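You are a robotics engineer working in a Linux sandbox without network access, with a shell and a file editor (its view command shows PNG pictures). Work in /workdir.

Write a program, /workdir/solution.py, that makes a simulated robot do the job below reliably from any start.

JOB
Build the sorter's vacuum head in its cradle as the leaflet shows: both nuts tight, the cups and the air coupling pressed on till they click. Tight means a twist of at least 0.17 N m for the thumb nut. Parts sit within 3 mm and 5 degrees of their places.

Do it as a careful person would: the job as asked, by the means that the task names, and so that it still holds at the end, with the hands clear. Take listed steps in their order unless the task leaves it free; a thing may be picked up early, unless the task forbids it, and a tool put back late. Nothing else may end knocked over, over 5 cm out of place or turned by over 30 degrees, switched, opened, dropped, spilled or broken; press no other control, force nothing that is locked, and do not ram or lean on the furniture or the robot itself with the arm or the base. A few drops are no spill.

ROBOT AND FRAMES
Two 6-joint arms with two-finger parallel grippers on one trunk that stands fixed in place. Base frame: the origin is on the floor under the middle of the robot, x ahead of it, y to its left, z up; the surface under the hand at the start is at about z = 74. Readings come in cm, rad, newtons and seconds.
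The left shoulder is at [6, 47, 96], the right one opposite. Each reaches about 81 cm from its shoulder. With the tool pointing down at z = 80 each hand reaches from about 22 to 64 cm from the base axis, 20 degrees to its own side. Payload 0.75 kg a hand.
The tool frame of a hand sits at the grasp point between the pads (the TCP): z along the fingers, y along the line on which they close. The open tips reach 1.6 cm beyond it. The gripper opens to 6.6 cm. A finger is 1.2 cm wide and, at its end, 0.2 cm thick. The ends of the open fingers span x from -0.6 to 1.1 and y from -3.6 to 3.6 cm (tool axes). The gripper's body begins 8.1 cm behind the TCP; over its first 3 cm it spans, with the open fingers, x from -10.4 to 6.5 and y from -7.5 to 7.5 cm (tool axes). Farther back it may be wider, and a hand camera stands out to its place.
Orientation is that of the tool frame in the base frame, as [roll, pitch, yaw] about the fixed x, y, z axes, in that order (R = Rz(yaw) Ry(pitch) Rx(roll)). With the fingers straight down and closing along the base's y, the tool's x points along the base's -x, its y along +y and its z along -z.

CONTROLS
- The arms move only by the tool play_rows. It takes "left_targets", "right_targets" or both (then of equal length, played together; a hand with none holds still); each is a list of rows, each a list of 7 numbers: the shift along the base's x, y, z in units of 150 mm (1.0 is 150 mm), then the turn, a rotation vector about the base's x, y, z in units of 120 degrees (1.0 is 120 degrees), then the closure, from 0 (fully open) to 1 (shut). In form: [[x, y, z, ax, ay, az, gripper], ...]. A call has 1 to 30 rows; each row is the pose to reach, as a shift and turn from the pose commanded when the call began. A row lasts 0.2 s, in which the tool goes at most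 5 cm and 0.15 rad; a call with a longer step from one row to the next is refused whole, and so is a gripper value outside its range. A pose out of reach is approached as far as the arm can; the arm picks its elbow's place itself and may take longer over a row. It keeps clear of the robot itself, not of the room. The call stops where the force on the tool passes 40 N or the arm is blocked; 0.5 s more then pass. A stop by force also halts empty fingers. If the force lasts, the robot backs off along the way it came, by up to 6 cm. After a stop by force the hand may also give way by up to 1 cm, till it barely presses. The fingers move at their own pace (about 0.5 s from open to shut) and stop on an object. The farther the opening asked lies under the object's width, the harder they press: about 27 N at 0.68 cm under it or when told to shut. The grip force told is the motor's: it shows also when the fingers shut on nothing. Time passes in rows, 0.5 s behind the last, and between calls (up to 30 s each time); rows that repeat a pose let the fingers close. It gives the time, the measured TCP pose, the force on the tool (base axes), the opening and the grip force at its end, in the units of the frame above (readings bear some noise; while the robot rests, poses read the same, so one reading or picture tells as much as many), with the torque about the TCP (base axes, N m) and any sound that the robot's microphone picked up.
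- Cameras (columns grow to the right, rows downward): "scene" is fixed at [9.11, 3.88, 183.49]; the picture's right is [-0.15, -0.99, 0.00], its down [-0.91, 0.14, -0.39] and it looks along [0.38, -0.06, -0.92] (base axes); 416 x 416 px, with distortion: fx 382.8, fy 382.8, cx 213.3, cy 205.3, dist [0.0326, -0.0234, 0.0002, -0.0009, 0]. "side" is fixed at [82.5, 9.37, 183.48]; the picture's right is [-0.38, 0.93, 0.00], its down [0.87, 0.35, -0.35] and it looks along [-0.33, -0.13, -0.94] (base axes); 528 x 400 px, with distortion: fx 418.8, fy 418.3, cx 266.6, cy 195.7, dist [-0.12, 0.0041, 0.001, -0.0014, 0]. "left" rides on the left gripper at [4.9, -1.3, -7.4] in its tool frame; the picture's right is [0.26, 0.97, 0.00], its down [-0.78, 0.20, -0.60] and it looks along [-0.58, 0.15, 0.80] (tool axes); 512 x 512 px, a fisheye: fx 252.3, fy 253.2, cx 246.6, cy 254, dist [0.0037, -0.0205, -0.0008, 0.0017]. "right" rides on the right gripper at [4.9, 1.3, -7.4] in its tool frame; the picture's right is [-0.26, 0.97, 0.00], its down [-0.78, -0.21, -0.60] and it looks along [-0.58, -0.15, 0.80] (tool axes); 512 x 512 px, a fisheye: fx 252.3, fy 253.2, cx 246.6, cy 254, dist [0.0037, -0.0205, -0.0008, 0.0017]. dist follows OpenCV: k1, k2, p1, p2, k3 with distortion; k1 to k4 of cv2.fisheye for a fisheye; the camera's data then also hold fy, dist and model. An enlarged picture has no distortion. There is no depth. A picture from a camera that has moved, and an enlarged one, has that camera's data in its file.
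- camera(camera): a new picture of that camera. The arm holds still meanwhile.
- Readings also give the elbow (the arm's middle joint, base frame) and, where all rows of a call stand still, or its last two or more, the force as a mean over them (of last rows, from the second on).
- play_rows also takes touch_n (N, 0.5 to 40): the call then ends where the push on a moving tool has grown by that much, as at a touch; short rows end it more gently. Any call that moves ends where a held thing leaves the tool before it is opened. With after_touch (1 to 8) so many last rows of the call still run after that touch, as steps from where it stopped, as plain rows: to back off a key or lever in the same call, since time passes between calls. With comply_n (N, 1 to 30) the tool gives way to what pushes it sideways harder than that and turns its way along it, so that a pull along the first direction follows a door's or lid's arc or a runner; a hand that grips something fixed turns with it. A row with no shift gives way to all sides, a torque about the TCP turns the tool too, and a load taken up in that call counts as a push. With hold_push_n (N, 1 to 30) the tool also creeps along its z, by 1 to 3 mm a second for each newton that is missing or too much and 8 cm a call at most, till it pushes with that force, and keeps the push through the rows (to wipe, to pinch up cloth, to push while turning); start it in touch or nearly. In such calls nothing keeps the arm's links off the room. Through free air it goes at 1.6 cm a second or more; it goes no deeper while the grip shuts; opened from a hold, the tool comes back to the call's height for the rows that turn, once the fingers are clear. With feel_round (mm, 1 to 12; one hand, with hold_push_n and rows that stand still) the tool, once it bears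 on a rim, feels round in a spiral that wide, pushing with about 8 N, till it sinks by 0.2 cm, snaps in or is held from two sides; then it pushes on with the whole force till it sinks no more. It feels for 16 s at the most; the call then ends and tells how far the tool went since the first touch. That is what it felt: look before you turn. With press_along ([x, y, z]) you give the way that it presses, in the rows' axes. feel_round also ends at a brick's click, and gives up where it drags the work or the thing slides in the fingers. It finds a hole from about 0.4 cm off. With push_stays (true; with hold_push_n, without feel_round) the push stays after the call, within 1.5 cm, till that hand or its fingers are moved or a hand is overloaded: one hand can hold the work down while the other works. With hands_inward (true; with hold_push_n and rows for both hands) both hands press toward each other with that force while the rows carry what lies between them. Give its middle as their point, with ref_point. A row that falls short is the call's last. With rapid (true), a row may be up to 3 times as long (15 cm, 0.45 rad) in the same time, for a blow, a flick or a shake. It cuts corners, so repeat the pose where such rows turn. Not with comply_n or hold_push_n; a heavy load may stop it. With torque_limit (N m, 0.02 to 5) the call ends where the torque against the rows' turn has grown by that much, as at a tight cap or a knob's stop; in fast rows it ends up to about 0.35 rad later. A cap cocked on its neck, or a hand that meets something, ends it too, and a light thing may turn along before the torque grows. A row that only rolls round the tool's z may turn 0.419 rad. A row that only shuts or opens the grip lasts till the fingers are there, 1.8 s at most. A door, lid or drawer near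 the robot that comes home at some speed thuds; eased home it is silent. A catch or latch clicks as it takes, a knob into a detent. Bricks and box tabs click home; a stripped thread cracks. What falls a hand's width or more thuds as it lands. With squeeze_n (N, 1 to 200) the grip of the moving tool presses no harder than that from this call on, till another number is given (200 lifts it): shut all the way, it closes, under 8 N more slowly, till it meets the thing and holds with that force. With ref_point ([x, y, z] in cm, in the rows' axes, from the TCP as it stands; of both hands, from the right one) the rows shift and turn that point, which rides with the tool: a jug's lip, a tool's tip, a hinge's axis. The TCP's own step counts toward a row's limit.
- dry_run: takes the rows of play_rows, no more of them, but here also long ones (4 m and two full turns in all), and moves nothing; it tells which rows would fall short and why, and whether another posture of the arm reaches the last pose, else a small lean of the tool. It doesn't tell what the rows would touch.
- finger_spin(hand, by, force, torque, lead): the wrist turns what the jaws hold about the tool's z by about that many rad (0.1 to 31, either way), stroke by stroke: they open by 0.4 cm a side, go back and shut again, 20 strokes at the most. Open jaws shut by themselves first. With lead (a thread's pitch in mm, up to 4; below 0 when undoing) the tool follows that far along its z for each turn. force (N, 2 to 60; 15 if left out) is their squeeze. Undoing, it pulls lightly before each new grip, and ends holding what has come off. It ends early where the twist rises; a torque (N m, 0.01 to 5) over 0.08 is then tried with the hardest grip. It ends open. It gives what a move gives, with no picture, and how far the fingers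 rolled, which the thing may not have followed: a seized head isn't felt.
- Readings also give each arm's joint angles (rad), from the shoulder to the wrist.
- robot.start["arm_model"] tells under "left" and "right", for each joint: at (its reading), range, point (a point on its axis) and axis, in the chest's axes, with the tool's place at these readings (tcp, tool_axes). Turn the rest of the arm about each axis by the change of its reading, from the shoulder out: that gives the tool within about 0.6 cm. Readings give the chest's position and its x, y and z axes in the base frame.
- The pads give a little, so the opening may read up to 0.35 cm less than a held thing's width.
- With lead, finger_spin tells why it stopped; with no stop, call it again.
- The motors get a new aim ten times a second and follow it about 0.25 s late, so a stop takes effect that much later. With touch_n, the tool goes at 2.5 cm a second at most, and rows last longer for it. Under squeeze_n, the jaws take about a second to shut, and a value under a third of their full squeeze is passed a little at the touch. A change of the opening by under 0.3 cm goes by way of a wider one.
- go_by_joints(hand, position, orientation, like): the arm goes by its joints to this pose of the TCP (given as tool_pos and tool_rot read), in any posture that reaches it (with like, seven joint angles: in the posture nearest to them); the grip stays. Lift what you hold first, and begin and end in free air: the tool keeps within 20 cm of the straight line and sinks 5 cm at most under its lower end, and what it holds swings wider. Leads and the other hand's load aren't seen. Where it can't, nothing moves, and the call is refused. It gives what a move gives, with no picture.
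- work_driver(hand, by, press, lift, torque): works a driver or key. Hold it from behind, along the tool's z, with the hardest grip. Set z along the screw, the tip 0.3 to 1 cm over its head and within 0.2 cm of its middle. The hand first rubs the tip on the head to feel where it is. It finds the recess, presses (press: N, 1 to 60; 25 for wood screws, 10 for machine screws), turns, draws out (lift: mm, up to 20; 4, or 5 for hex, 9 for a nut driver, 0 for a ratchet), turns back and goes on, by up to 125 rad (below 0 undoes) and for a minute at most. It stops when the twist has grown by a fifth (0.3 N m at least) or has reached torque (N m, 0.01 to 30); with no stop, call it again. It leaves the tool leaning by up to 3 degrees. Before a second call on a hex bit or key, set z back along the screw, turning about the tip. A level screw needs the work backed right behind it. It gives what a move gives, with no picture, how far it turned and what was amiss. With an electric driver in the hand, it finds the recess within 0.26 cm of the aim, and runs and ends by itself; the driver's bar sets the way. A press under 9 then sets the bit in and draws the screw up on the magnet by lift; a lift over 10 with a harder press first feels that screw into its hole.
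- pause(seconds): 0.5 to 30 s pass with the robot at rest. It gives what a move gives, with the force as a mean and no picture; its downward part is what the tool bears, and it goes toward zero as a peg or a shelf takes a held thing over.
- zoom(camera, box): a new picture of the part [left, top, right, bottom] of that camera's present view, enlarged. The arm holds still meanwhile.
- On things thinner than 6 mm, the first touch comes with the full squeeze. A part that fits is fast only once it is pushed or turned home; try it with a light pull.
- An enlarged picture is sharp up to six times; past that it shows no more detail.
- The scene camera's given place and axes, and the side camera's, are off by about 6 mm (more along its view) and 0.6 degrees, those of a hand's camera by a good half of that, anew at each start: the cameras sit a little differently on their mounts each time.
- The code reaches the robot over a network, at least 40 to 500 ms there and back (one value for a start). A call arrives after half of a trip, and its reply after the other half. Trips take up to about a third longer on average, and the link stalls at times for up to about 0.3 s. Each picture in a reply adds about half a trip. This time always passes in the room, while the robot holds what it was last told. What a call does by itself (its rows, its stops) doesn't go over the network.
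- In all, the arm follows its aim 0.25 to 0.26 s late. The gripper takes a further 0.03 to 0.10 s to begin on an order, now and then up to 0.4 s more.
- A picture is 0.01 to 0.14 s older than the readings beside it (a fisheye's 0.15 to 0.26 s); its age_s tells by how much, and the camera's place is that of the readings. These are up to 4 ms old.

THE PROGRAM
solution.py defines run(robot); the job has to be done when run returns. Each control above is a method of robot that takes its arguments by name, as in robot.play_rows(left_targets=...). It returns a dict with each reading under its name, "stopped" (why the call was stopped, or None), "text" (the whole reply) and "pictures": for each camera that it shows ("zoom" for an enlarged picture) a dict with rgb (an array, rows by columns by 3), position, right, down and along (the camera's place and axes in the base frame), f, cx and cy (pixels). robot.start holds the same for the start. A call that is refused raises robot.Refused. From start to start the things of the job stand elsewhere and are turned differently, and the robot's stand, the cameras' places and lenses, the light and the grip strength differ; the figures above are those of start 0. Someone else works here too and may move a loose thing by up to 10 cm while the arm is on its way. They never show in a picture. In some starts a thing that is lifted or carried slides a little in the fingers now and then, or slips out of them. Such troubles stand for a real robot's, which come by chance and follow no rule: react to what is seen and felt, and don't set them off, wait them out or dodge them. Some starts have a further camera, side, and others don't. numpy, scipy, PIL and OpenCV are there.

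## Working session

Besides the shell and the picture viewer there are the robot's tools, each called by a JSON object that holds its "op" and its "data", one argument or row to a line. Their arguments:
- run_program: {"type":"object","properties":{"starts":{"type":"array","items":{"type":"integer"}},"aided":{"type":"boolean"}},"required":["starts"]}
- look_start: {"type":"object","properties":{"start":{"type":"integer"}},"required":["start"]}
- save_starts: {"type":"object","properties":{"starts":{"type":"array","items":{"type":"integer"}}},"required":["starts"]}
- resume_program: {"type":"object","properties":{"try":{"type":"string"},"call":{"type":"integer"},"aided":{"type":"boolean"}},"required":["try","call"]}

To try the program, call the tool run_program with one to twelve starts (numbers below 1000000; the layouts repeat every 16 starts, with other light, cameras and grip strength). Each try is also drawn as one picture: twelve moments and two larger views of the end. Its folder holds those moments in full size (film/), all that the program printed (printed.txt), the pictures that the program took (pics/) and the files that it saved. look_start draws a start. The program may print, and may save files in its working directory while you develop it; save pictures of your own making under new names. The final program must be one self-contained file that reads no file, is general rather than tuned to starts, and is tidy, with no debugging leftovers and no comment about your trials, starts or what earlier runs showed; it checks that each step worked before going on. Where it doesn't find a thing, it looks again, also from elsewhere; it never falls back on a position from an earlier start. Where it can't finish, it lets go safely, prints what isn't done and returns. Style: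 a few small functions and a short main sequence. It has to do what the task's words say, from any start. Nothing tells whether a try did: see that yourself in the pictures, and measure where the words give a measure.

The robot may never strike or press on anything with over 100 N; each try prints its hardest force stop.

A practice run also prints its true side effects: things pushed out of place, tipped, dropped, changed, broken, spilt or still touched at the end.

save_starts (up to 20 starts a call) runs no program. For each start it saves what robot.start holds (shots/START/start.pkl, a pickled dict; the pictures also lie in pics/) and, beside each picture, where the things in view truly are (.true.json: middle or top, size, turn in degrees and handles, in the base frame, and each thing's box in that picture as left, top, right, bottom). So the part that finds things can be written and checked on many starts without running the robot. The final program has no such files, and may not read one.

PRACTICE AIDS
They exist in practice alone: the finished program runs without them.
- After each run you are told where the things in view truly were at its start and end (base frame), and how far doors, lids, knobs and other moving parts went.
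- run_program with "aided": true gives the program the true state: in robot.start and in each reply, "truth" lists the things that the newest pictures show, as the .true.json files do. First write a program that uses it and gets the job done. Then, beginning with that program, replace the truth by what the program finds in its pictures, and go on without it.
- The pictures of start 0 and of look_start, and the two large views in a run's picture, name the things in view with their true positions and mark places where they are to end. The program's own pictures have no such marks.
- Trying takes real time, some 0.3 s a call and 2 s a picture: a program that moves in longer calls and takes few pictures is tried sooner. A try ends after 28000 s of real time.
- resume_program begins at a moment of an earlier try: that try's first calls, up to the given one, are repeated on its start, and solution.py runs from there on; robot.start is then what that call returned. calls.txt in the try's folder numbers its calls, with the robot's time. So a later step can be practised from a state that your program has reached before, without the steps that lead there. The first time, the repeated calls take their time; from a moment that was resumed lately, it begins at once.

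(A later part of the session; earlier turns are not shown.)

View /workdir/pics/a.png

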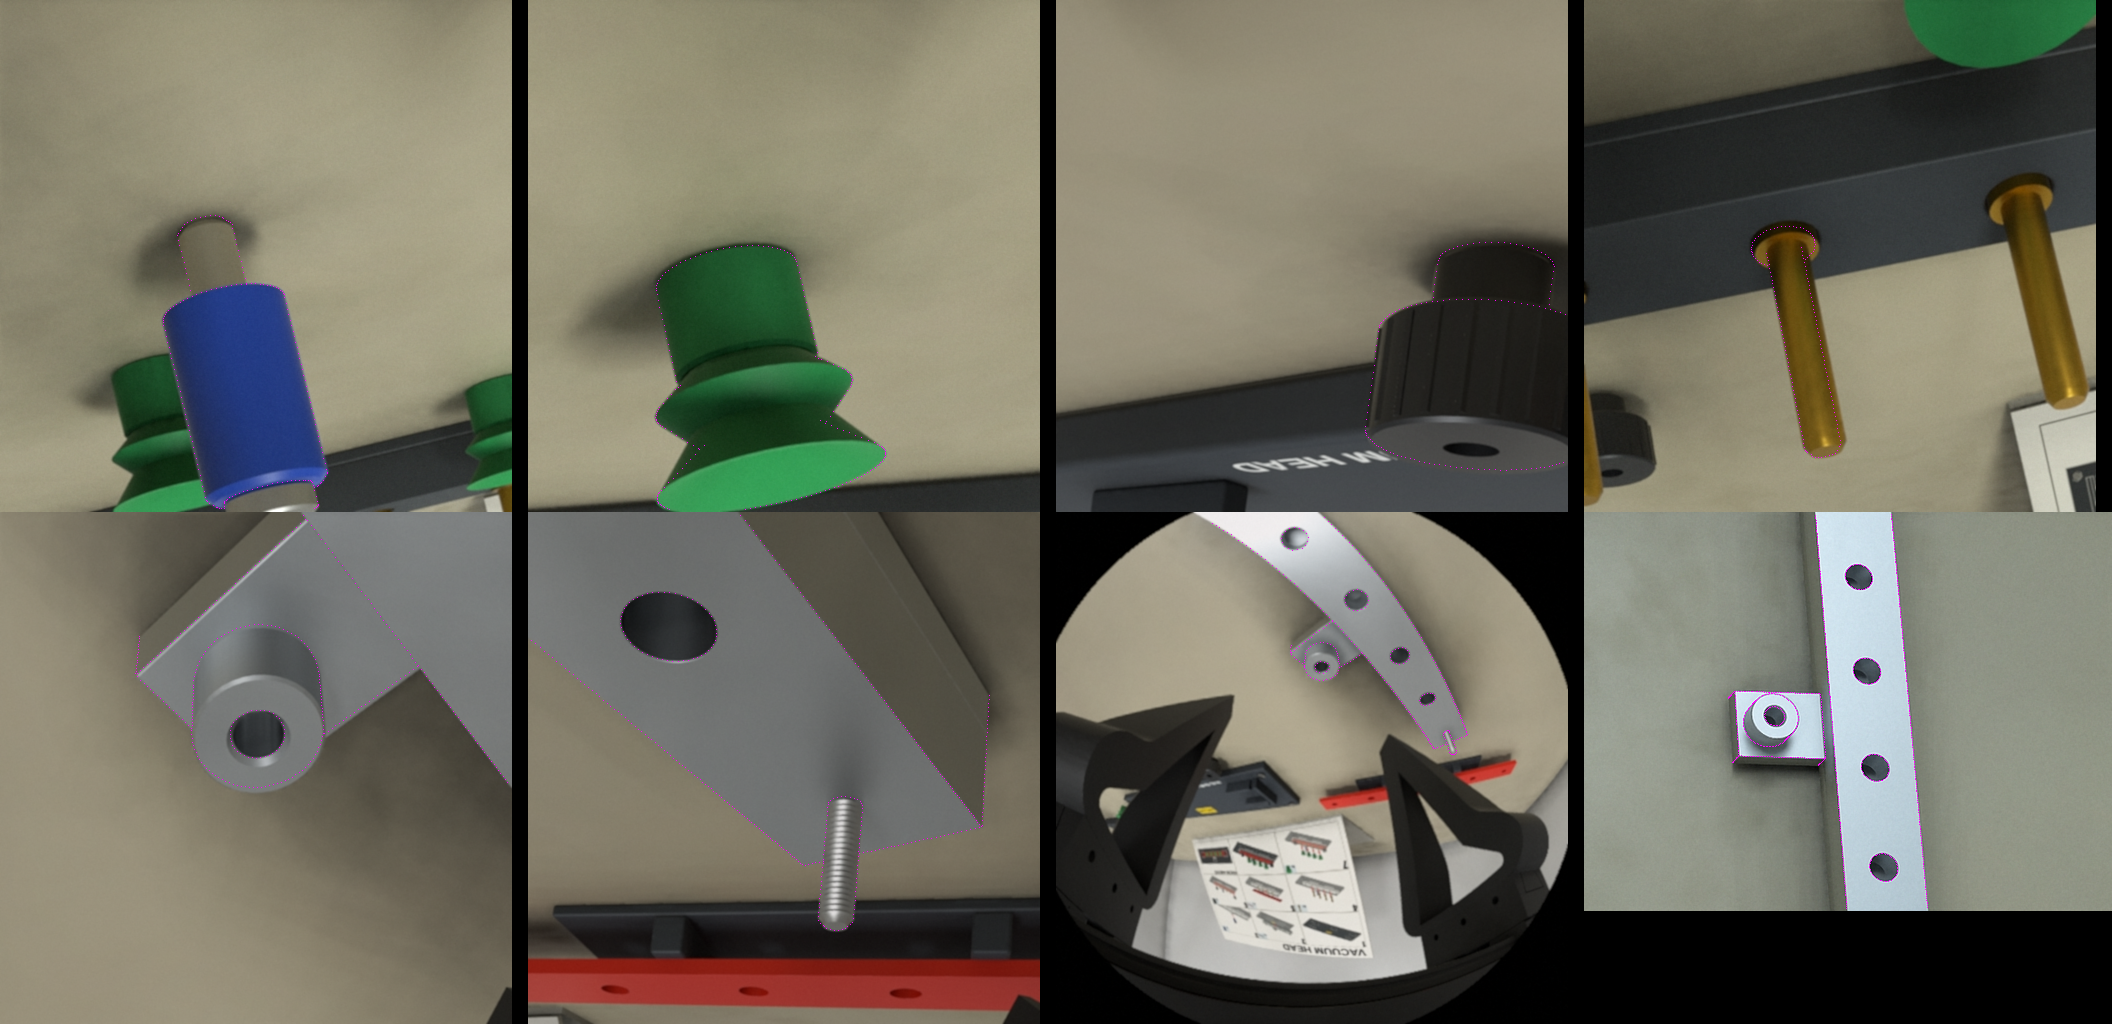

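```bash
cd /workdir && ls && cat kin.py && cat vis.py
```

```text
bot.py
c1.py
c2.py
cal.pkl
dev.py
e1.py
e2.py
e3.py
e4.py
g1.py
g2.py
g3.py
g4.py
g5.py
g6.py
g7.py
g8.py
kin.py
lay.py
lay.txt
lib0.py
m1.py
mont.py
pics
runs
shots
solution.py
start0
vis.py
import numpy as np
from scipy.spatial.transform import Rotation

SIDE = {'left': 1, 'right': -1}
UPPER, OFFSET, FORE, HAND = 30.0, 5.955, 30.0, 19.975


def turn(v):
    return Rotation.from_rotvec(v).as_matrix()


def rotvec(R):
    return Rotation.from_matrix(R).as_rotvec()


def ry(a):
    c, s = np.cos(a), np.sin(a)
    return np.array([[c, 0, s], [0, 1, 0], [-s, 0, c]])


def rz(a):
    c, s = np.cos(a), np.sin(a)
    return np.array([[c, -s, 0], [s, c, 0], [0, 0, 1]])


def frame(p=(0, 0, 0), R=np.eye(3)):
    T = np.eye(4)
    T[:3, :3], T[:3, 3] = R, p
    return T

inv = np.linalg.inv

def shoulder(hand):
    return np.array([6.0, 47.0 * SIDE[hand], 96.0])


def chain(hand, q):
    """Tool frame, and a point and the axis of each joint."""
    R1 = rz(q[0]); R2 = R1 @ ry(q[1]); R3 = R2 @ ry(q[2]); R4 = R3 @ rz(q[3]); R5 = R4 @ ry(q[4]); R6 = R5 @ rz(q[5])
    s = shoulder(hand); e = s + R2 @ [OFFSET, 0, UPPER]; w = e + R3[:, 2] * FORE
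    return frame(w + R6[:, 2] * HAND, R6), np.array([s, s, e, w, w, w]), np.array([R1[:, 2], R2[:, 1], R3[:, 1], R4[:, 2], R5[:, 1], R6[:, 2]])

def fk(hand, q):
    return chain(hand, q)[0]

def jac(hand, q):
    T, p, a = chain(hand, q)
    return np.vstack([np.cross(a, T[:3, 3] - p).T, a.T])

def ik(hand, T, near=None):
    w = T[:3, 3] - T[:3, 2] * HAND - shoulder(hand)
    r, d, L = np.hypot(w[0], w[1]), np.linalg.norm(w), np.hypot(UPPER, OFFSET)
    bend = np.arccos(np.clip((d * d - L * L - FORE ** 2) / (2 * L * FORE), -1, 1))
    tip = np.arctan2(r, w[2]) - np.arctan2(FORE * np.sin(bend), L + FORE * np.cos(bend))
    o = np.arctan2(OFFSET, UPPER)
    q = np.array([np.arctan2(w[1], w[0]), tip - o, bend + o, 0, 0, 0])
    M = (rz(q[0]) @ ry(q[1] + q[2])).T @ T[:3, :3]
    q[3:] = np.arctan2(M[1, 2], M[0, 2]), np.arccos(np.clip(M[2, 2], -1, 1)), np.arctan2(M[2, 1], -M[2, 0])
    return q

def joints(hand, r):
    q = np.array(r[hand + '_joint angles'])[[0, 1, 3, 4, 5, 6]]
    return q * (np.array([-1, 1, 1, -1, 1, -1]) if hand == 'left' else 1)

def tool(hand, r):
    return frame(r[hand + '_tool_pos'], Rotation.from_euler('xyz', r[hand + '_tool_rot']).as_matrix())

def lean(az, tilt, roll=0):
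    return rz(np.radians(az)) @ ry(np.pi - np.radians(tilt)) @ rz(np.radians(roll))
import cv2
import itertools
from scipy import ndimage
from scipy.spatial import ConvexHull


def unit(v):
    return v / np.maximum(np.linalg.norm(v, axis=-1, keepdims=True), 1e-9)


def carry(T, P):
    return np.asarray(P, float) @ T[:3, :3].T + T[:3, 3]


def nudged(T, x):
    """T shifted and turned by x, given in its own axes."""
    return T @ frame(x[:3], turn(x[3:]))


def gap(A, B):
    """The nudge that takes frame A to frame B."""
    D = inv(A) @ B
    return np.r_[D[:3, 3], rotvec(D[:3, :3])]


class View:
    """A picture and its lens. Points are given in the camera's frame."""

    def __init__(self, picture):
        self.lens = picture
        self.rgb = cv2.GaussianBlur(picture['rgb'].astype(np.float32), (0, 0), 0.8)
        axes = np.column_stack([picture['right'], picture['down'], picture['along']])
        self.pose = frame(picture['position'], turn(rotvec(axes)))
        self.focal = np.array([picture['f'], picture.get('fy', picture['f'])])
        self.centre = np.array([picture['cx'], picture['cy']])
        self.size = np.array(self.rgb.shape[1::-1])

    def pixels(self, X):
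        k = self.lens.get('dist')
        if self.lens.get('model') == 'fisheye':
            r = np.maximum(np.hypot(X[..., 0], X[..., 1]), 1e-9)
            t = np.arctan2(r, X[..., 2])
            bent = np.minimum(t, 1.2)
            xy = X[..., :2] * (t * np.polyval([*k[::-1], 1], bent ** 2) / r)[..., None]
        else:
            xy = X[..., :2] / np.maximum(X[..., 2:], 1e-3)
            if k is not None:
                x, y = xy[..., 0], xy[..., 1]
                r2 = np.minimum(x * x + y * y, 2.5)
                skew = [2 * k[2] * x * y + k[3] * (r2 + 2 * x * x), k[2] * (r2 + 2 * y * y) + 2 * k[3] * x * y]
                xy = xy * np.polyval([k[4], k[1], k[0], 1], r2)[..., None] + np.stack(skew, -1)
        return xy * self.focal + self.centre

    def shows(self, uv, margin=2):
        inside = np.all((uv > margin) & (uv < self.size - 1 - margin), axis=-1)
        if self.lens.get('model') == 'fisheye':
            inside &= np.linalg.norm(uv - self.centre, axis=-1) < 1.04 * self.focal[0] - margin
        return inside

    def colours(self, uv):
        uv = np.clip(uv, -5, 5000).astype(np.float32)
        return cv2.remap(self.rgb, uv[..., 0], uv[..., 1], cv2.INTER_LINEAR, borderMode=cv2.BORDER_REPLICATE)


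# How a thing's colour stands out from what is behind it; ANY is a change of any kind.
ANY, DARK, RED, GREEN, BLUE, YELLOW, PALE = np.array([
    [0, 0, 0], [-.5, -.5, -.5], [.8, -.4, -.4], [-.7, .9, -.2], [-.5, -.3, .8], [.4, .4, -.8], [.1, .3, .9]])


def along_line(a, b, normal, step):
    n = max(2, int(np.linalg.norm(b - a) / step))
    P = a + np.outer((np.arange(n) + .5) / n, b - a)
    return np.hstack([P, np.tile(np.r_[unit(b - a), normal], (n, 1))])


class Hull:
    """A convex body. Its outline is rows of point, tangent and outward direction."""

    def __init__(self, corners, hue=None, rounded=0.0, above=-np.inf, creases=False):
        hull = ConvexHull(np.array(corners, float))
        self.faces, self.hue, self.rounded, self.creases, self.edges = hull.equations, hue, rounded, creases, []
        for i, neighbours in enumerate(hull.neighbors):
            for k, j in enumerate(neighbours):
                a, b = hull.points[np.delete(hull.simplices[i], k)]
                normals = self.faces[[i, j], :3]
                if i < j and normals[0] @ normals[1] < 0.999 and max(a[2], b[2]) > above:
                    self.edges.append((a, b, normals))

    def hides(self, P, eye):
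        depth = 0.6 * self.rounded - 0.01 - self.faces[:, 3] - P @ self.faces[:, :3].T
        rate = (eye - P) @ self.faces[:, :3].T + 1e-9
        enter = np.where(rate < 0, depth / rate, 0).max(axis=1)
        leave = np.where(rate > 0, depth / rate, 1).min(axis=1)
        return np.maximum(enter, 0) < np.minimum(leave, 1)

    def outline(self, eye, step):
        rows = [np.zeros((0, 9))]
        for a, b, normals in self.edges:
            facing = normals @ (eye - a) > 0
            if facing[0] != facing[1] or (self.creases and facing.all()):
                out = unit(np.cross(b - a, eye - a))
                out *= np.sign(out @ (normals[normals[:, 2].argmin()] if facing.all() else normals.sum(axis=0)))
                rows.append(along_line(a + self.rounded * out, b + self.rounded * out, out, step))
        return np.vstack(rows)


def box(low, high, hue=None, rounded=0.0, **style):
    ends = zip(np.add(low, rounded), np.subtract(high, rounded))
    return Hull(list(itertools.product(*ends)), hue, rounded, **style)


class Disc:
    """The rim of a hole in a level face."""

    def __init__(self, at, radius, hue):
        self.at, self.radius, self.hue = np.array(at, float), radius, hue

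    def hides(self, P, eye):
        return np.zeros(len(P), bool)

    def outline(self, eye, step):
        n = max(12, int(7 * self.radius / step))
        a = np.arange(n) * 2 * np.pi / n
        out = np.column_stack([np.cos(a), np.sin(a), 0 * a])
        return np.hstack([self.at + self.radius * out, np.cross([0, 0, 1], out), out])


class Lathe:
    """A turned body about z, from its (radius, height) points, bottom to top."""

    def __init__(self, profile, hue=None, at=(0, 0, 0)):
        self.profile, self.hue, self.at = np.array(profile, float), hue, np.array(at, float)

    def hides(self, P, eye):
        (r, z), way = self.profile.T, unit(eye - P)
        middle = self.at + [0, 0, z.mean()]
        nearest, size = np.sum((middle - P) * way, axis=1), np.hypot(r.max(), np.ptp(z))
        near = np.linalg.norm(P + nearest[:, None] * way - middle, axis=1) < size
        t = nearest[near, None] + np.linspace(-size, size, 70)
        X = (P[near] - self.at)[:, None] + t[..., None] * way[near, None]
        radius = np.interp(X[..., 2], z + 1e-6 * np.arange(len(z)), r, left=0, right=0)
        near[near] = np.any((np.hypot(X[..., 0], X[..., 1]) < radius - 0.015) & (t > 0.05), axis=1)
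        return near

    def outline(self, eye, step):
        eye, up, rows = eye - self.at, np.array([0, 0, 1.]), []
        points = np.vstack([[0, self.profile[0, 1]], self.profile, [0, self.profile[-1, 1]]])
        normals = unit(np.diff(points, axis=0)[:, ::-1] * [1, -1])
        for (r0, z0), (r1, z1), (nr, nz) in zip(points, points[1:], normals):
            cosine = (nr * r0 + nz * (z0 - eye[2])) / (nr * np.hypot(eye[0], eye[1]) + 1e-9)
            for sign in (1, -1) if abs(cosine) < 1 else ():
                out = rz(np.arctan2(eye[1], eye[0]) + sign * np.arccos(cosine))[:, 0]
                rows.append(along_line(r0 * out + z0 * up, r1 * out + z1 * up, nr * out + nz * up, step))
        for (r, z), below, above in zip(self.profile, normals, normals[1:]):
            ring = Disc((0, 0, z), r, None).outline(eye, step)
            sides = [n[0] * ring[:, 6:] + n[1] * up for n in (below, above)]
            facing = [np.sum(side * (eye - ring[:, :3]), axis=1) > 0 for side in sides]
            ring[:, 6:] = unit(sides[0] + sides[1])
            if below[0] * above[1] > below[1] * above[0]:
                rows.append(ring[facing[0] != facing[1]])
        return np.vstack(rows) + np.r_[self.at, np.zeros(6)]


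def visible_edges(solids, pose, step, screens=()):
    """Outline points of the solids that a camera sees; pose and screens are in its frame."""
    eye = inv(pose)[:3, 3]
    parts = [(solid.outline(eye, step), solid.hue, i) for i, solid in enumerate(solids) if solid.hue is not None]
    rows = np.vstack([np.hstack([e, np.tile(np.r_[hue, i], (len(e), 1))]) for e, hue, i in parts])
    for others, place in [(solids, pose), *screens]:
        there = inv(place) @ pose
        for solid in others:
            rows = rows[~solid.hides(carry(there, rows[:, :3]), carry(there, eye))]
    return rows


def match_edges(view, pose, rows, reach):
    """For each outline point in view: the image normal, the edge found along it, and its contrast."""
    uv, ahead, outside = (view.pixels(carry(pose, rows[:, :3] + 0.01 * d)) for d in (0, rows[:, 3:6], rows[:, 6:9]))
    normal = unit((ahead - uv)[:, ::-1] * [1, -1])
    normal *= np.sign(np.sum(normal * (outside - uv), axis=1))[:, None]
    keep = view.shows(uv, 3)
    uv, normal, rows = uv[keep], normal[keep], rows[keep]
    if not len(rows):
        return rows, normal, uv, np.zeros(0)
    offsets = np.arange(-np.ceil(reach) - 2, np.ceil(reach) + 2.1, 0.5)
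    profile = view.colours(uv[:, None] + normal[:, None] * offsets[:, None])
    drop, offsets = profile[:, :-4] - profile[:, 4:], offsets[2:-2]
    hue = rows[:, None, 9:12]
    contrast = np.where(np.any(hue, axis=2), np.sum(drop * hue, axis=2), np.linalg.norm(drop, axis=2))
    peaks = (contrast[:, 1:-1] >= contrast[:, :-2]) & (contrast[:, 1:-1] > contrast[:, 2:])
    merit = np.sqrt(np.maximum(contrast[:, 1:-1], 0)) * peaks * np.exp(-0.7 * (offsets[1:-1] / reach) ** 2)
    best, every = merit.argmax(axis=1) + 1, np.arange(len(rows))
    before, peak, after = (contrast[every, best + d] for d in (-1, 0, 1))
    shift = offsets[best] + 0.25 * np.clip((after - before) / np.maximum(2 * peak - before - after, 1e-6), -1, 1)
    return rows, normal, uv + normal * shift[:, None], peak * (merit.max(axis=1) > 0)


def fit_pose(views, solids, guess, spread, reaches, screens=(), step=0.25, start=None):
    """Fit a thing's pose in the camera's frame to its edges.

    spread: how far the guess may be off along and about the thing's axes; reaches: search widths in degrees.
    Gives the pose, the share of the outline that fits, and the information matrix."""
    pose, prior = guess if start is None else start, np.diag(1 / np.square(spread))
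    for reach in reaches:
        rows = visible_edges(solids, pose, step, screens)
        widths = [max(1.5, np.radians(reach) * view.focal[0]) for view in views]
        matches = [match_edges(view, pose, rows, width) for view, width in zip(views, widths)]
        if not sum(len(m[0]) for m in matches):
            return guess, 0.0, prior
        width = np.concatenate([np.full(len(m[0]), w) for m, w in zip(matches, widths)])
        trust = np.clip((np.concatenate([m[3] for m in matches]) - 3) / 12, 0, 1)

        def misfit(T):
            return np.concatenate([np.sum(n * (view.pixels(carry(T, r[:, :3])) - uv), axis=1)
                                   for view, (r, n, uv, _) in zip(views, matches)])

        error = misfit(pose)
        J = np.column_stack([(misfit(nudged(pose, d)) - error) * 1e4 for d in np.eye(6) * 1e-4])
        x, off = np.zeros(6), gap(guess, pose)
        for tight in (1.0, 0.6, 0.4, 0.3, 0.3):
            scale = np.maximum(tight * width, 0.8)
            weight = trust / (1 + ((error + J @ x) / scale) ** 2) ** 2 / scale ** 2
            information = J.T @ (J * weight[:, None]) + prior
            x = -np.linalg.solve(information, J.T @ (weight * error) + prior @ off)
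        pose = nudged(pose, x)
    share = np.mean((np.abs(error + J @ x) < np.maximum(0.3 * width, 1.0)) * (trust > 0.2))
    return pose, share, information
```

```bash
cd /workdir && cat dev.py && cat bot.py && cat lay.txt | head -60
```

```text
import pickle, glob, sys
from PIL import Image
exec(open('/workdir/kin.py').read()); exec(open('/workdir/vis.py').read())
np.set_printoptions(precision=3,suppress=True,linewidth=170)
def draw(view, items, scale=1, crop=None):
    im=cv2.resize(view.lens['rgb'],None,fx=scale,fy=scale,interpolation=cv2.INTER_CUBIC).copy()
    for k,(solids,pose,*scr) in enumerate(items):
        rows=visible_edges(solids,pose,0.08 if view.focal[0]>600 else 0.25,scr[0] if scr else ())
        uv=view.pixels(carry(pose,rows[:,:3]))
        for u,v in (uv[view.shows(uv)]+.5)*scale-.5:
            cv2.circle(im,(int(round(u)),int(round(v))),0 if scale<2 else 1,[(255,0,255),(0,255,255),(255,255,0),(255,128,0)][k%4],-1)
    return im
def montage(ims,cols,out='/workdir/pics/a.png'):
    h=max(i.shape[0] for i in ims); w=max(i.shape[1] for i in ims); rows=(len(ims)+cols-1)//cols
    M=np.zeros((rows*h,cols*w,3),np.uint8)
    for k,i in enumerate(ims): M[k//cols*h:k//cols*h+i.shape[0],k%cols*w:k%cols*w+i.shape[1]]=i
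    Image.fromarray(M).save(out)
def ray(view,u,v):
    from scipy.optimize import least_squares
    r=least_squares(lambda x: view.pixels(np.array([x[0],x[1],1.]))-[u,v],[0,0]).x
    return unit(np.array([r[0],r[1],1.]))
def hit(view,u,v,z,pose=None):
    T=view.pose if pose is None else pose
    d=T[:3,:3]@ray(view,u,v); return T[:3,3]+d*(z-T[2,3])/d[2]
def ortho(view,pose,xr,yr,z,res=0.025):
    x=np.arange(xr[0],xr[1],res); y=np.arange(yr[1],yr[0],-res); X,Y=np.meshgrid(x,y)
    uv=view.pixels(carry(pose,np.dstack([X,Y,0*X+z]))); im=view.colours(uv)*view.shows(uv,0)[...,None]
    return im
def refine(model, par, free, sets, reaches, step=.1, spread=(1,1,1,.1,.1,.1), verbose=True):
    """sets: list of dict(views,pose,kw,screens). model(par,**kw)->solids. Joint GN on geometry + poses."""
    from scipy.spatial import cKDTree
    for reach in reaches:
        H=np.eye(len(free))*4.; g=np.zeros(len(free)); res=[]; keep=[]
        for S in sets:
            kw=S.get('kw',{}); solids=model(par,**kw); pose=S['pose']; scr=S.get('screens',())
            pose,sh,_=fit_pose(S['views'],solids,S.get('guess',pose),S.get('spread',spread),[reach],scr,step,start=pose); S['pose']=pose; S['share']=sh
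            rows=visible_edges(solids,pose,step,scr); eye=inv(pose)[:3,3]
            ms=[match_edges(v,pose,rows,max(1.5,np.radians(reach)*v.focal[0])) for v in S['views']]
            R=np.vstack([m[0] for m in ms])
            if len(R)<5: continue
            def mis(T,dP=None):
                out=[];i=0
                for v,(r,n,uv,_) in zip(S['views'],ms):
                    P=r[:,:3]+(0 if dP is None else dP[i:i+len(r)]); i+=len(r)
                    out.append(np.sum(n*(v.pixels(carry(T,P))-uv),axis=1))
                return np.concatenate(out)
            e=mis(pose); Jp=np.column_stack([(mis(nudged(pose,d))-e)*1e4 for d in np.eye(6)*1e-4]); Jg=[]
            base=[s.outline(eye,step) if s.hue is not None else None for s in solids]
            for k in free:
                p2=dict(par); p2[k]+=1e-3; s2=model(p2,**kw); dP=np.zeros((len(R),3))
                for i,s in enumerate(s2):
                    sel=R[:,12]==i
                    if s.hue is None or not sel.any(): continue
                    o=s.outline(eye,step); _,j=cKDTree(np.c_[o[:,:3],o[:,6:9]]).query(np.c_[R[sel,:3],R[sel,6:9]])
                    d=o[j,:3]-R[sel,:3]; d-=o[j,3:6]*np.sum(d*o[j,3:6],1)[:,None]; d[np.linalg.norm(d,axis=1)>.005]=0; dP[sel]=d
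                Jg.append((mis(pose,dP)-e)*1e3)
            Jg=np.array(Jg).T
            w=np.concatenate([np.full(len(m[0]),max(1.5,np.radians(reach)*v.focal[0])) for m,v in zip(ms,S['views'])]); sc=np.maximum(.4*w,.8)
            wt=np.clip((np.concatenate([m[3] for m in ms])-3)/12,0,1)/(1+(e/sc)**2)**2/sc**2
            A=Jp.T@(Jp*wt[:,None])+np.diag(1/np.square(S.get('spread',spread))); B=Jp.T@(Jg*wt[:,None])
            H+=Jg.T@(Jg*wt[:,None])-B.T@np.linalg.solve(A,B); g+=Jg.T@(wt*e)-B.T@np.linalg.solve(A,Jp.T@(wt*e)+np.diag(1/np.square(S.get('spread',spread)))@gap(S.get('guess',pose),pose)); res.append(np.median(np.abs(e)))
            keep.append((S,A,B))
        x=-np.linalg.solve(H,g)
        for k,d in zip(free,x): par[k]+=d
        for S,A,B in keep: S['pose']=nudged(S['pose'],-np.linalg.solve(A,B@x))
    if verbose: print('res %.2f'%np.mean(res),'share %.2f'%np.mean([S['share'] for S in sets]),' '.join('%s=%.3f(%.0f)'%(k,par[k],1000*s) for k,s in zip(free,np.sqrt(np.diag(inv(H))))))
    return par
MOUNT={'left':frame([4.88,-1.29,-7.33],turn([-0.5438,-0.4188,1.2644])),'right':frame([4.84,1.24,-7.40],turn([-0.448,-0.5823,1.7592]))}
def fingers(w,hue=DARK):
    tip=[(x,y,1.61) for x in (-.15,.84) for y in (0,.17)]
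    root=[(1.33,.34,-1.75),(-1.37,.34,-1.75),(1.51,1.67,-1.75),(-1.37,1.67,-1.75)]
    return [Hull((np.array(tip+root)+[0,w/2,0])*[1,s,1],hue,above=-1) for s in (1,-1)]
def hand_screen(w):
    tip=[(x,y,1.75) for x in (-.25,.94) for y in (-.08,.25)]
    root=[(1.9,.4,-4.2),(-2.9,.5,-5.5),(2.1,2.7,-4.2),(-2.9,3.2,-5.5)]
    bump=[(x,y,z) for y in (.3,3.2) for x,z in ((1.7,-3.2),(2.9,-4.0),(3.2,-5.2),(2.6,-9),(-2.9,-9),(-2.9,-5))]
    return [Hull((np.array(c)+[0,w/2,0])*[1,s,1]) for s in (1,-1) for c in (tip+root,bump)]
def mount_of(r,h):
    st=int(r.split('start')[-1]); s=pickle.load(open(f'/workdir/shots/{st}/start.pkl','rb'))
    P,sh,_=fit_pose([View(s['pictures'][h])],fingers(6.6),inv(MOUNT[h]),[.4,.4,.4,.005,.005,.005],[5,4,3,2,1,.5,.3],step=.1)
    return inv(P)
def score(view,rows,pose,d=2.5):
    uv,a,o=(view.pixels(carry(pose,rows[:,:3]+.01*k)) for k in (0,rows[:,3:6],rows[:,6:9]))
    n=unit((a-uv)[:,::-1]*[1,-1]); n*=np.sign(np.sum(n*(o-uv),1))[:,None]
    c=view.colours(np.stack([uv-d*n,uv+d*n],1)); drop=c[:,0]-c[:,1]
    s=np.where(np.any(rows[:,9:12],1),np.sum(drop*rows[:,9:12],1),np.linalg.norm(drop,axis=1))
    return np.sum(np.clip(s,-30,60)*view.shows(uv))
import pickle, time
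np.set_printoptions(precision=3,suppress=True,linewidth=170)
class Bot:
    def __init__(s,robot):
        s.r=robot; s.last=robot.start; s.grip={'left':0,'right':0}; s.log=[]; s.moves=[]
        s.cmd={h:joints(h,s.last) for h in SIDE}
    def q(s,h): return joints(h,s.last)
    def rows(s,h,qs,**kw):
        T0=fk(h,s.cmd[h]); rows=[]
        for q in qs:
            T=fk(h,q); rows.append(list((T[:3,3]-T0[:3,3])/15)+list(rotvec(T[:3,:3]@T0[:3,:3].T)/np.radians(120))+[s.grip[h]])
        r=s.r.play_rows(**{h+'_targets':rows},**kw); s.last=r; s.cmd[h]=np.array(qs[-1])
        if r['stopped']: print('STOP',r['stopped'])
        s.moves.append(dict(h=h,cmd=s.cmd[h].copy(),read={k:v for k,v in r.items() if k not in('pictures','truth')}))
        return r
    def toq(s,h,q,**kw):
        q0=s.cmd[h]; qs=[q0+(q-q0)*t for t in np.linspace(0,1,200)]; out=[]; T0=fk(h,q0)
        for a in qs:
            T=fk(h,a)
            if np.linalg.norm(T[:3,3]-T0[:3,3])>3 or np.linalg.norm(rotvec(T[:3,:3]@T0[:3,:3].T))>.11: out.append(a); T0=T
        out.append(q)
        for i in range(0,len(out),20): r=s.rows(h,out[i:i+20],**kw)
        return r
    def to(s,h,p,R,**kw): return s.toq(h,ik(h,frame(p,R)),**kw)
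    def setgrip(s,h,g,**kw):
        s.grip[h]=g; return s.rows(h,[s.cmd[h]],**kw)
    def pic(s,cam,box=None,tag=''):
        r=s.r.zoom(camera=cam,box=box) if box is not None else s.r.camera(camera=cam)
        p=r['pictures']['zoom' if box is not None else cam]
        s.log.append(dict(tag=tag,cam=cam,box=box,pic=p,cmd=dict(s.cmd),read={k:v for k,v in s.last.items() if k not in('pictures','text')},truth=r.get('truth')))
        return p
    def save(s):
        pickle.dump(s.log,open('log.pkl','wb')); pickle.dump(s.moves,open('moves.pkl','wb'))
start 0 ['scene', 'right', 'left', 'side'] [35.12, 1.88, 95.46] [36.65, -31.53, 99.05] [-0.0, -0.01, 95.99] [1.0, -0.0004, 0.0]
  scene [  9.11   3.88 183.49] 382.8 (416, 416, 3) side [ 82.5    9.37 183.48] 252.3 246.6 254.0 (512, 512, 3)
     air coupling [43.0, -30.0, 76.1] [1.8, 1.8, 4.3] 42.0
     brass stem [63.0, -36.5, 77.3] [1.2, 1.2, 5.8] -90.0
     brass stem [63.0, -32.0, 77.3] [1.2, 1.2, 5.8] -90.0
     brass stem [63.0, -27.5, 77.3] [1.2, 1.2, 5.8] -90.0
     brass stem [63.0, -23.0, 77.3] [1.2, 1.2, 5.8] -90.0
     keeper plate [63.0, 33.0, 75.8] [27.0, 3.0, 0.5] -90.0
     manifold block [41.1, 28.8, 76.4] [27.0, 7.6, 4.8] -159.0
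     suction cup [42.6, -8.8, 75.3] [2.9, 2.9, 2.6] -57.0
     suction cup [48.9, -31.8, 75.3] [2.9, 2.9, 2.6] -180.0
     suction cup [57.4, -23.7, 75.3] [2.9, 2.9, 2.6] 107.0
     suction cup [68.4, -46.1, 75.3] [2.9, 2.9, 2.6] 12.0
     thumb nut [50.8, 10.0, 75.1] [2.5, 2.5, 2.2] 170.0
     thumb nut [72.1, -34.2, 75.1] [2.5, 2.5, 2.2] 6.0
start 1 ['scene', 'right', 'left', 'side'] [35.07, 2.82, 100.08] [33.94, -24.47, 105.92] [0.01, 0.0, 96.01] [1.0, -0.0004, 0.0]
  scene [ 26.65  14.21 188.91] 422.6 (416, 416, 3) side [ 89.12  20.   217.34] 252.3 246.6 254.0 (512, 512, 3)
     air coupling [31.7, -29.0, 76.1] [1.8, 1.8, 4.3] 118.0
     brass stem [63.0, -36.5, 77.3] [1.2, 1.2, 5.8] -90.0
     brass stem [63.0, -32.0, 77.3] [1.2, 1.2, 5.8] -90.0
     brass stem [63.0, -27.5, 77.3] [1.2, 1.2, 5.8] -90.0
     brass stem [63.0, -23.0, 77.3] [1.2, 1.2, 5.8] -90.0
     keeper plate [63.0, 33.0, 75.8] [27.0, 3.0, 0.5] -90.0
     manifold block [38.5, 10.1, 76.4] [27.0, 7.6, 4.8] -155.0
     suction cup [48.8, -10.1, 75.3] [2.9, 2.9, 2.6] -94.0
     suction cup [60.0, -47.9, 75.3] [2.9, 2.9, 2.6] -33.0
     suction cup [67.9, -15.8, 75.3] [2.9, 2.9, 2.6] -117.0
     suction cup [72.5, -28.1, 75.3] [2.9, 2.9, 2.6] -12.0
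     thumb nut [41.8, -21.5, 75.1] [2.5, 2.5, 2.2] -39.0
     thumb nut [42.4, -10.4, 75.1] [2.5, 2.5, 2.2] -20.0
start 2 ['scene', 'right', 'left', 'side'] [28.02, 7.2, 107.95] [40.41, -33.33, 97.83] [0.01, -0.01, 96.0] [1.0, 0.0, 0.0]
  scene [ 14.82 -37.42 217.24] 561.4 (416, 416, 3) side [ 79.63 -10.31 183.6 ] 252.3 246.6 254.0 (512, 512, 3)
     air coupling [56.2, -25.2, 76.1] [1.8, 1.8, 4.3] 108.0
     brass stem [63.0, -36.5, 77.3] [1.2, 1.2, 5.8] -90.0
     brass stem [63.0, -32.0, 77.3] [1.2, 1.2, 5.8] -90.0
     brass stem [63.0, -27.5, 77.3] [1.2, 1.2, 5.8] -90.0
     brass stem [63.0, -23.0, 77.3] [1.2, 1.2, 5.8] -90.0
     keeper plate [63.0, 33.0, 75.8] [27.0, 3.0, 0.5] -90.0
     manifold block [47.0, 9.8, 76.4] [27.0, 7.6, 4.8] -110.0
     suction cup [38.0, -9.0, 75.3] [2.9, 2.9, 2.6] -85.0
     suction cup [38.9, -26.4, 75.3] [2.9, 2.9, 2.6] 99.0
     suction cup [42.4, -18.0, 75.3] [2.9, 2.9, 2.6] 173.0
     suction cup [44.8, -44.4, 75.3] [2.9, 2.9, 2.6] -17.0
     thumb nut [55.3, -45.4, 75.1] [2.5, 2.5, 2.2] 47.0
     thumb nut [56.3, -19.9, 75.1] [2.5, 2.5, 2.2] -180.0
start 3 ['scene', 'right', 'left', 'side'] [34.76, 5.88, 102.65] [34.1, -34.1, 108.68] [-0.01, -0.01, 95.99] [1.0, 0.0, 0.0]
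  scene [ 25.26  -4.71 190.72] 384.6 (416, 416, 3) side [ 82.91 -47.33 172.95] 252.3 246.6 254.0 (512, 512, 3)
     air coupling [63.6, -49.9, 76.1] [1.8, 1.8, 4.3] 63.0
     brass stem [63.0, -36.5, 77.3] [1.2, 1.2, 5.8] -90.0
     brass stem [63.0, -32.0, 77.3] [1.2, 1.2, 5.8] -90.0
     brass stem [63.0, -27.5, 77.3] [1.2, 1.2, 5.8] -90.0
     brass stem [63.0, -23.0, 77.3] [1.2, 1.2, 5.8] -90.0
     keeper plate [63.0, 33.0, 75.8] [27.0, 3.0, 0.5] -90.0
     manifold block [42.4, 31.0, 76.4] [27.0, 7.6, 4.8] -66.0
     suction cup [42.4, -5.2, 75.3] [2.9, 2.9, 2.6] 123.0
     suction cup [51.1, -1.8, 75.3] [2.9, 2.9, 2.6] -162.0
     suction cup [55.3, -42.3, 75.3] [2.9, 2.9, 2.6] 101.0
     suction cup [69.0, -16.0, 75.3] [2.9, 2.9, 2.6] -117.0
     thumb nut [44.5, -42.0, 75.1] [2.5, 2.5, 2.2] -74.0
     thumb nut [55.6, -31.5, 75.1] [2.5, 2.5, 2.2] -156.0
```

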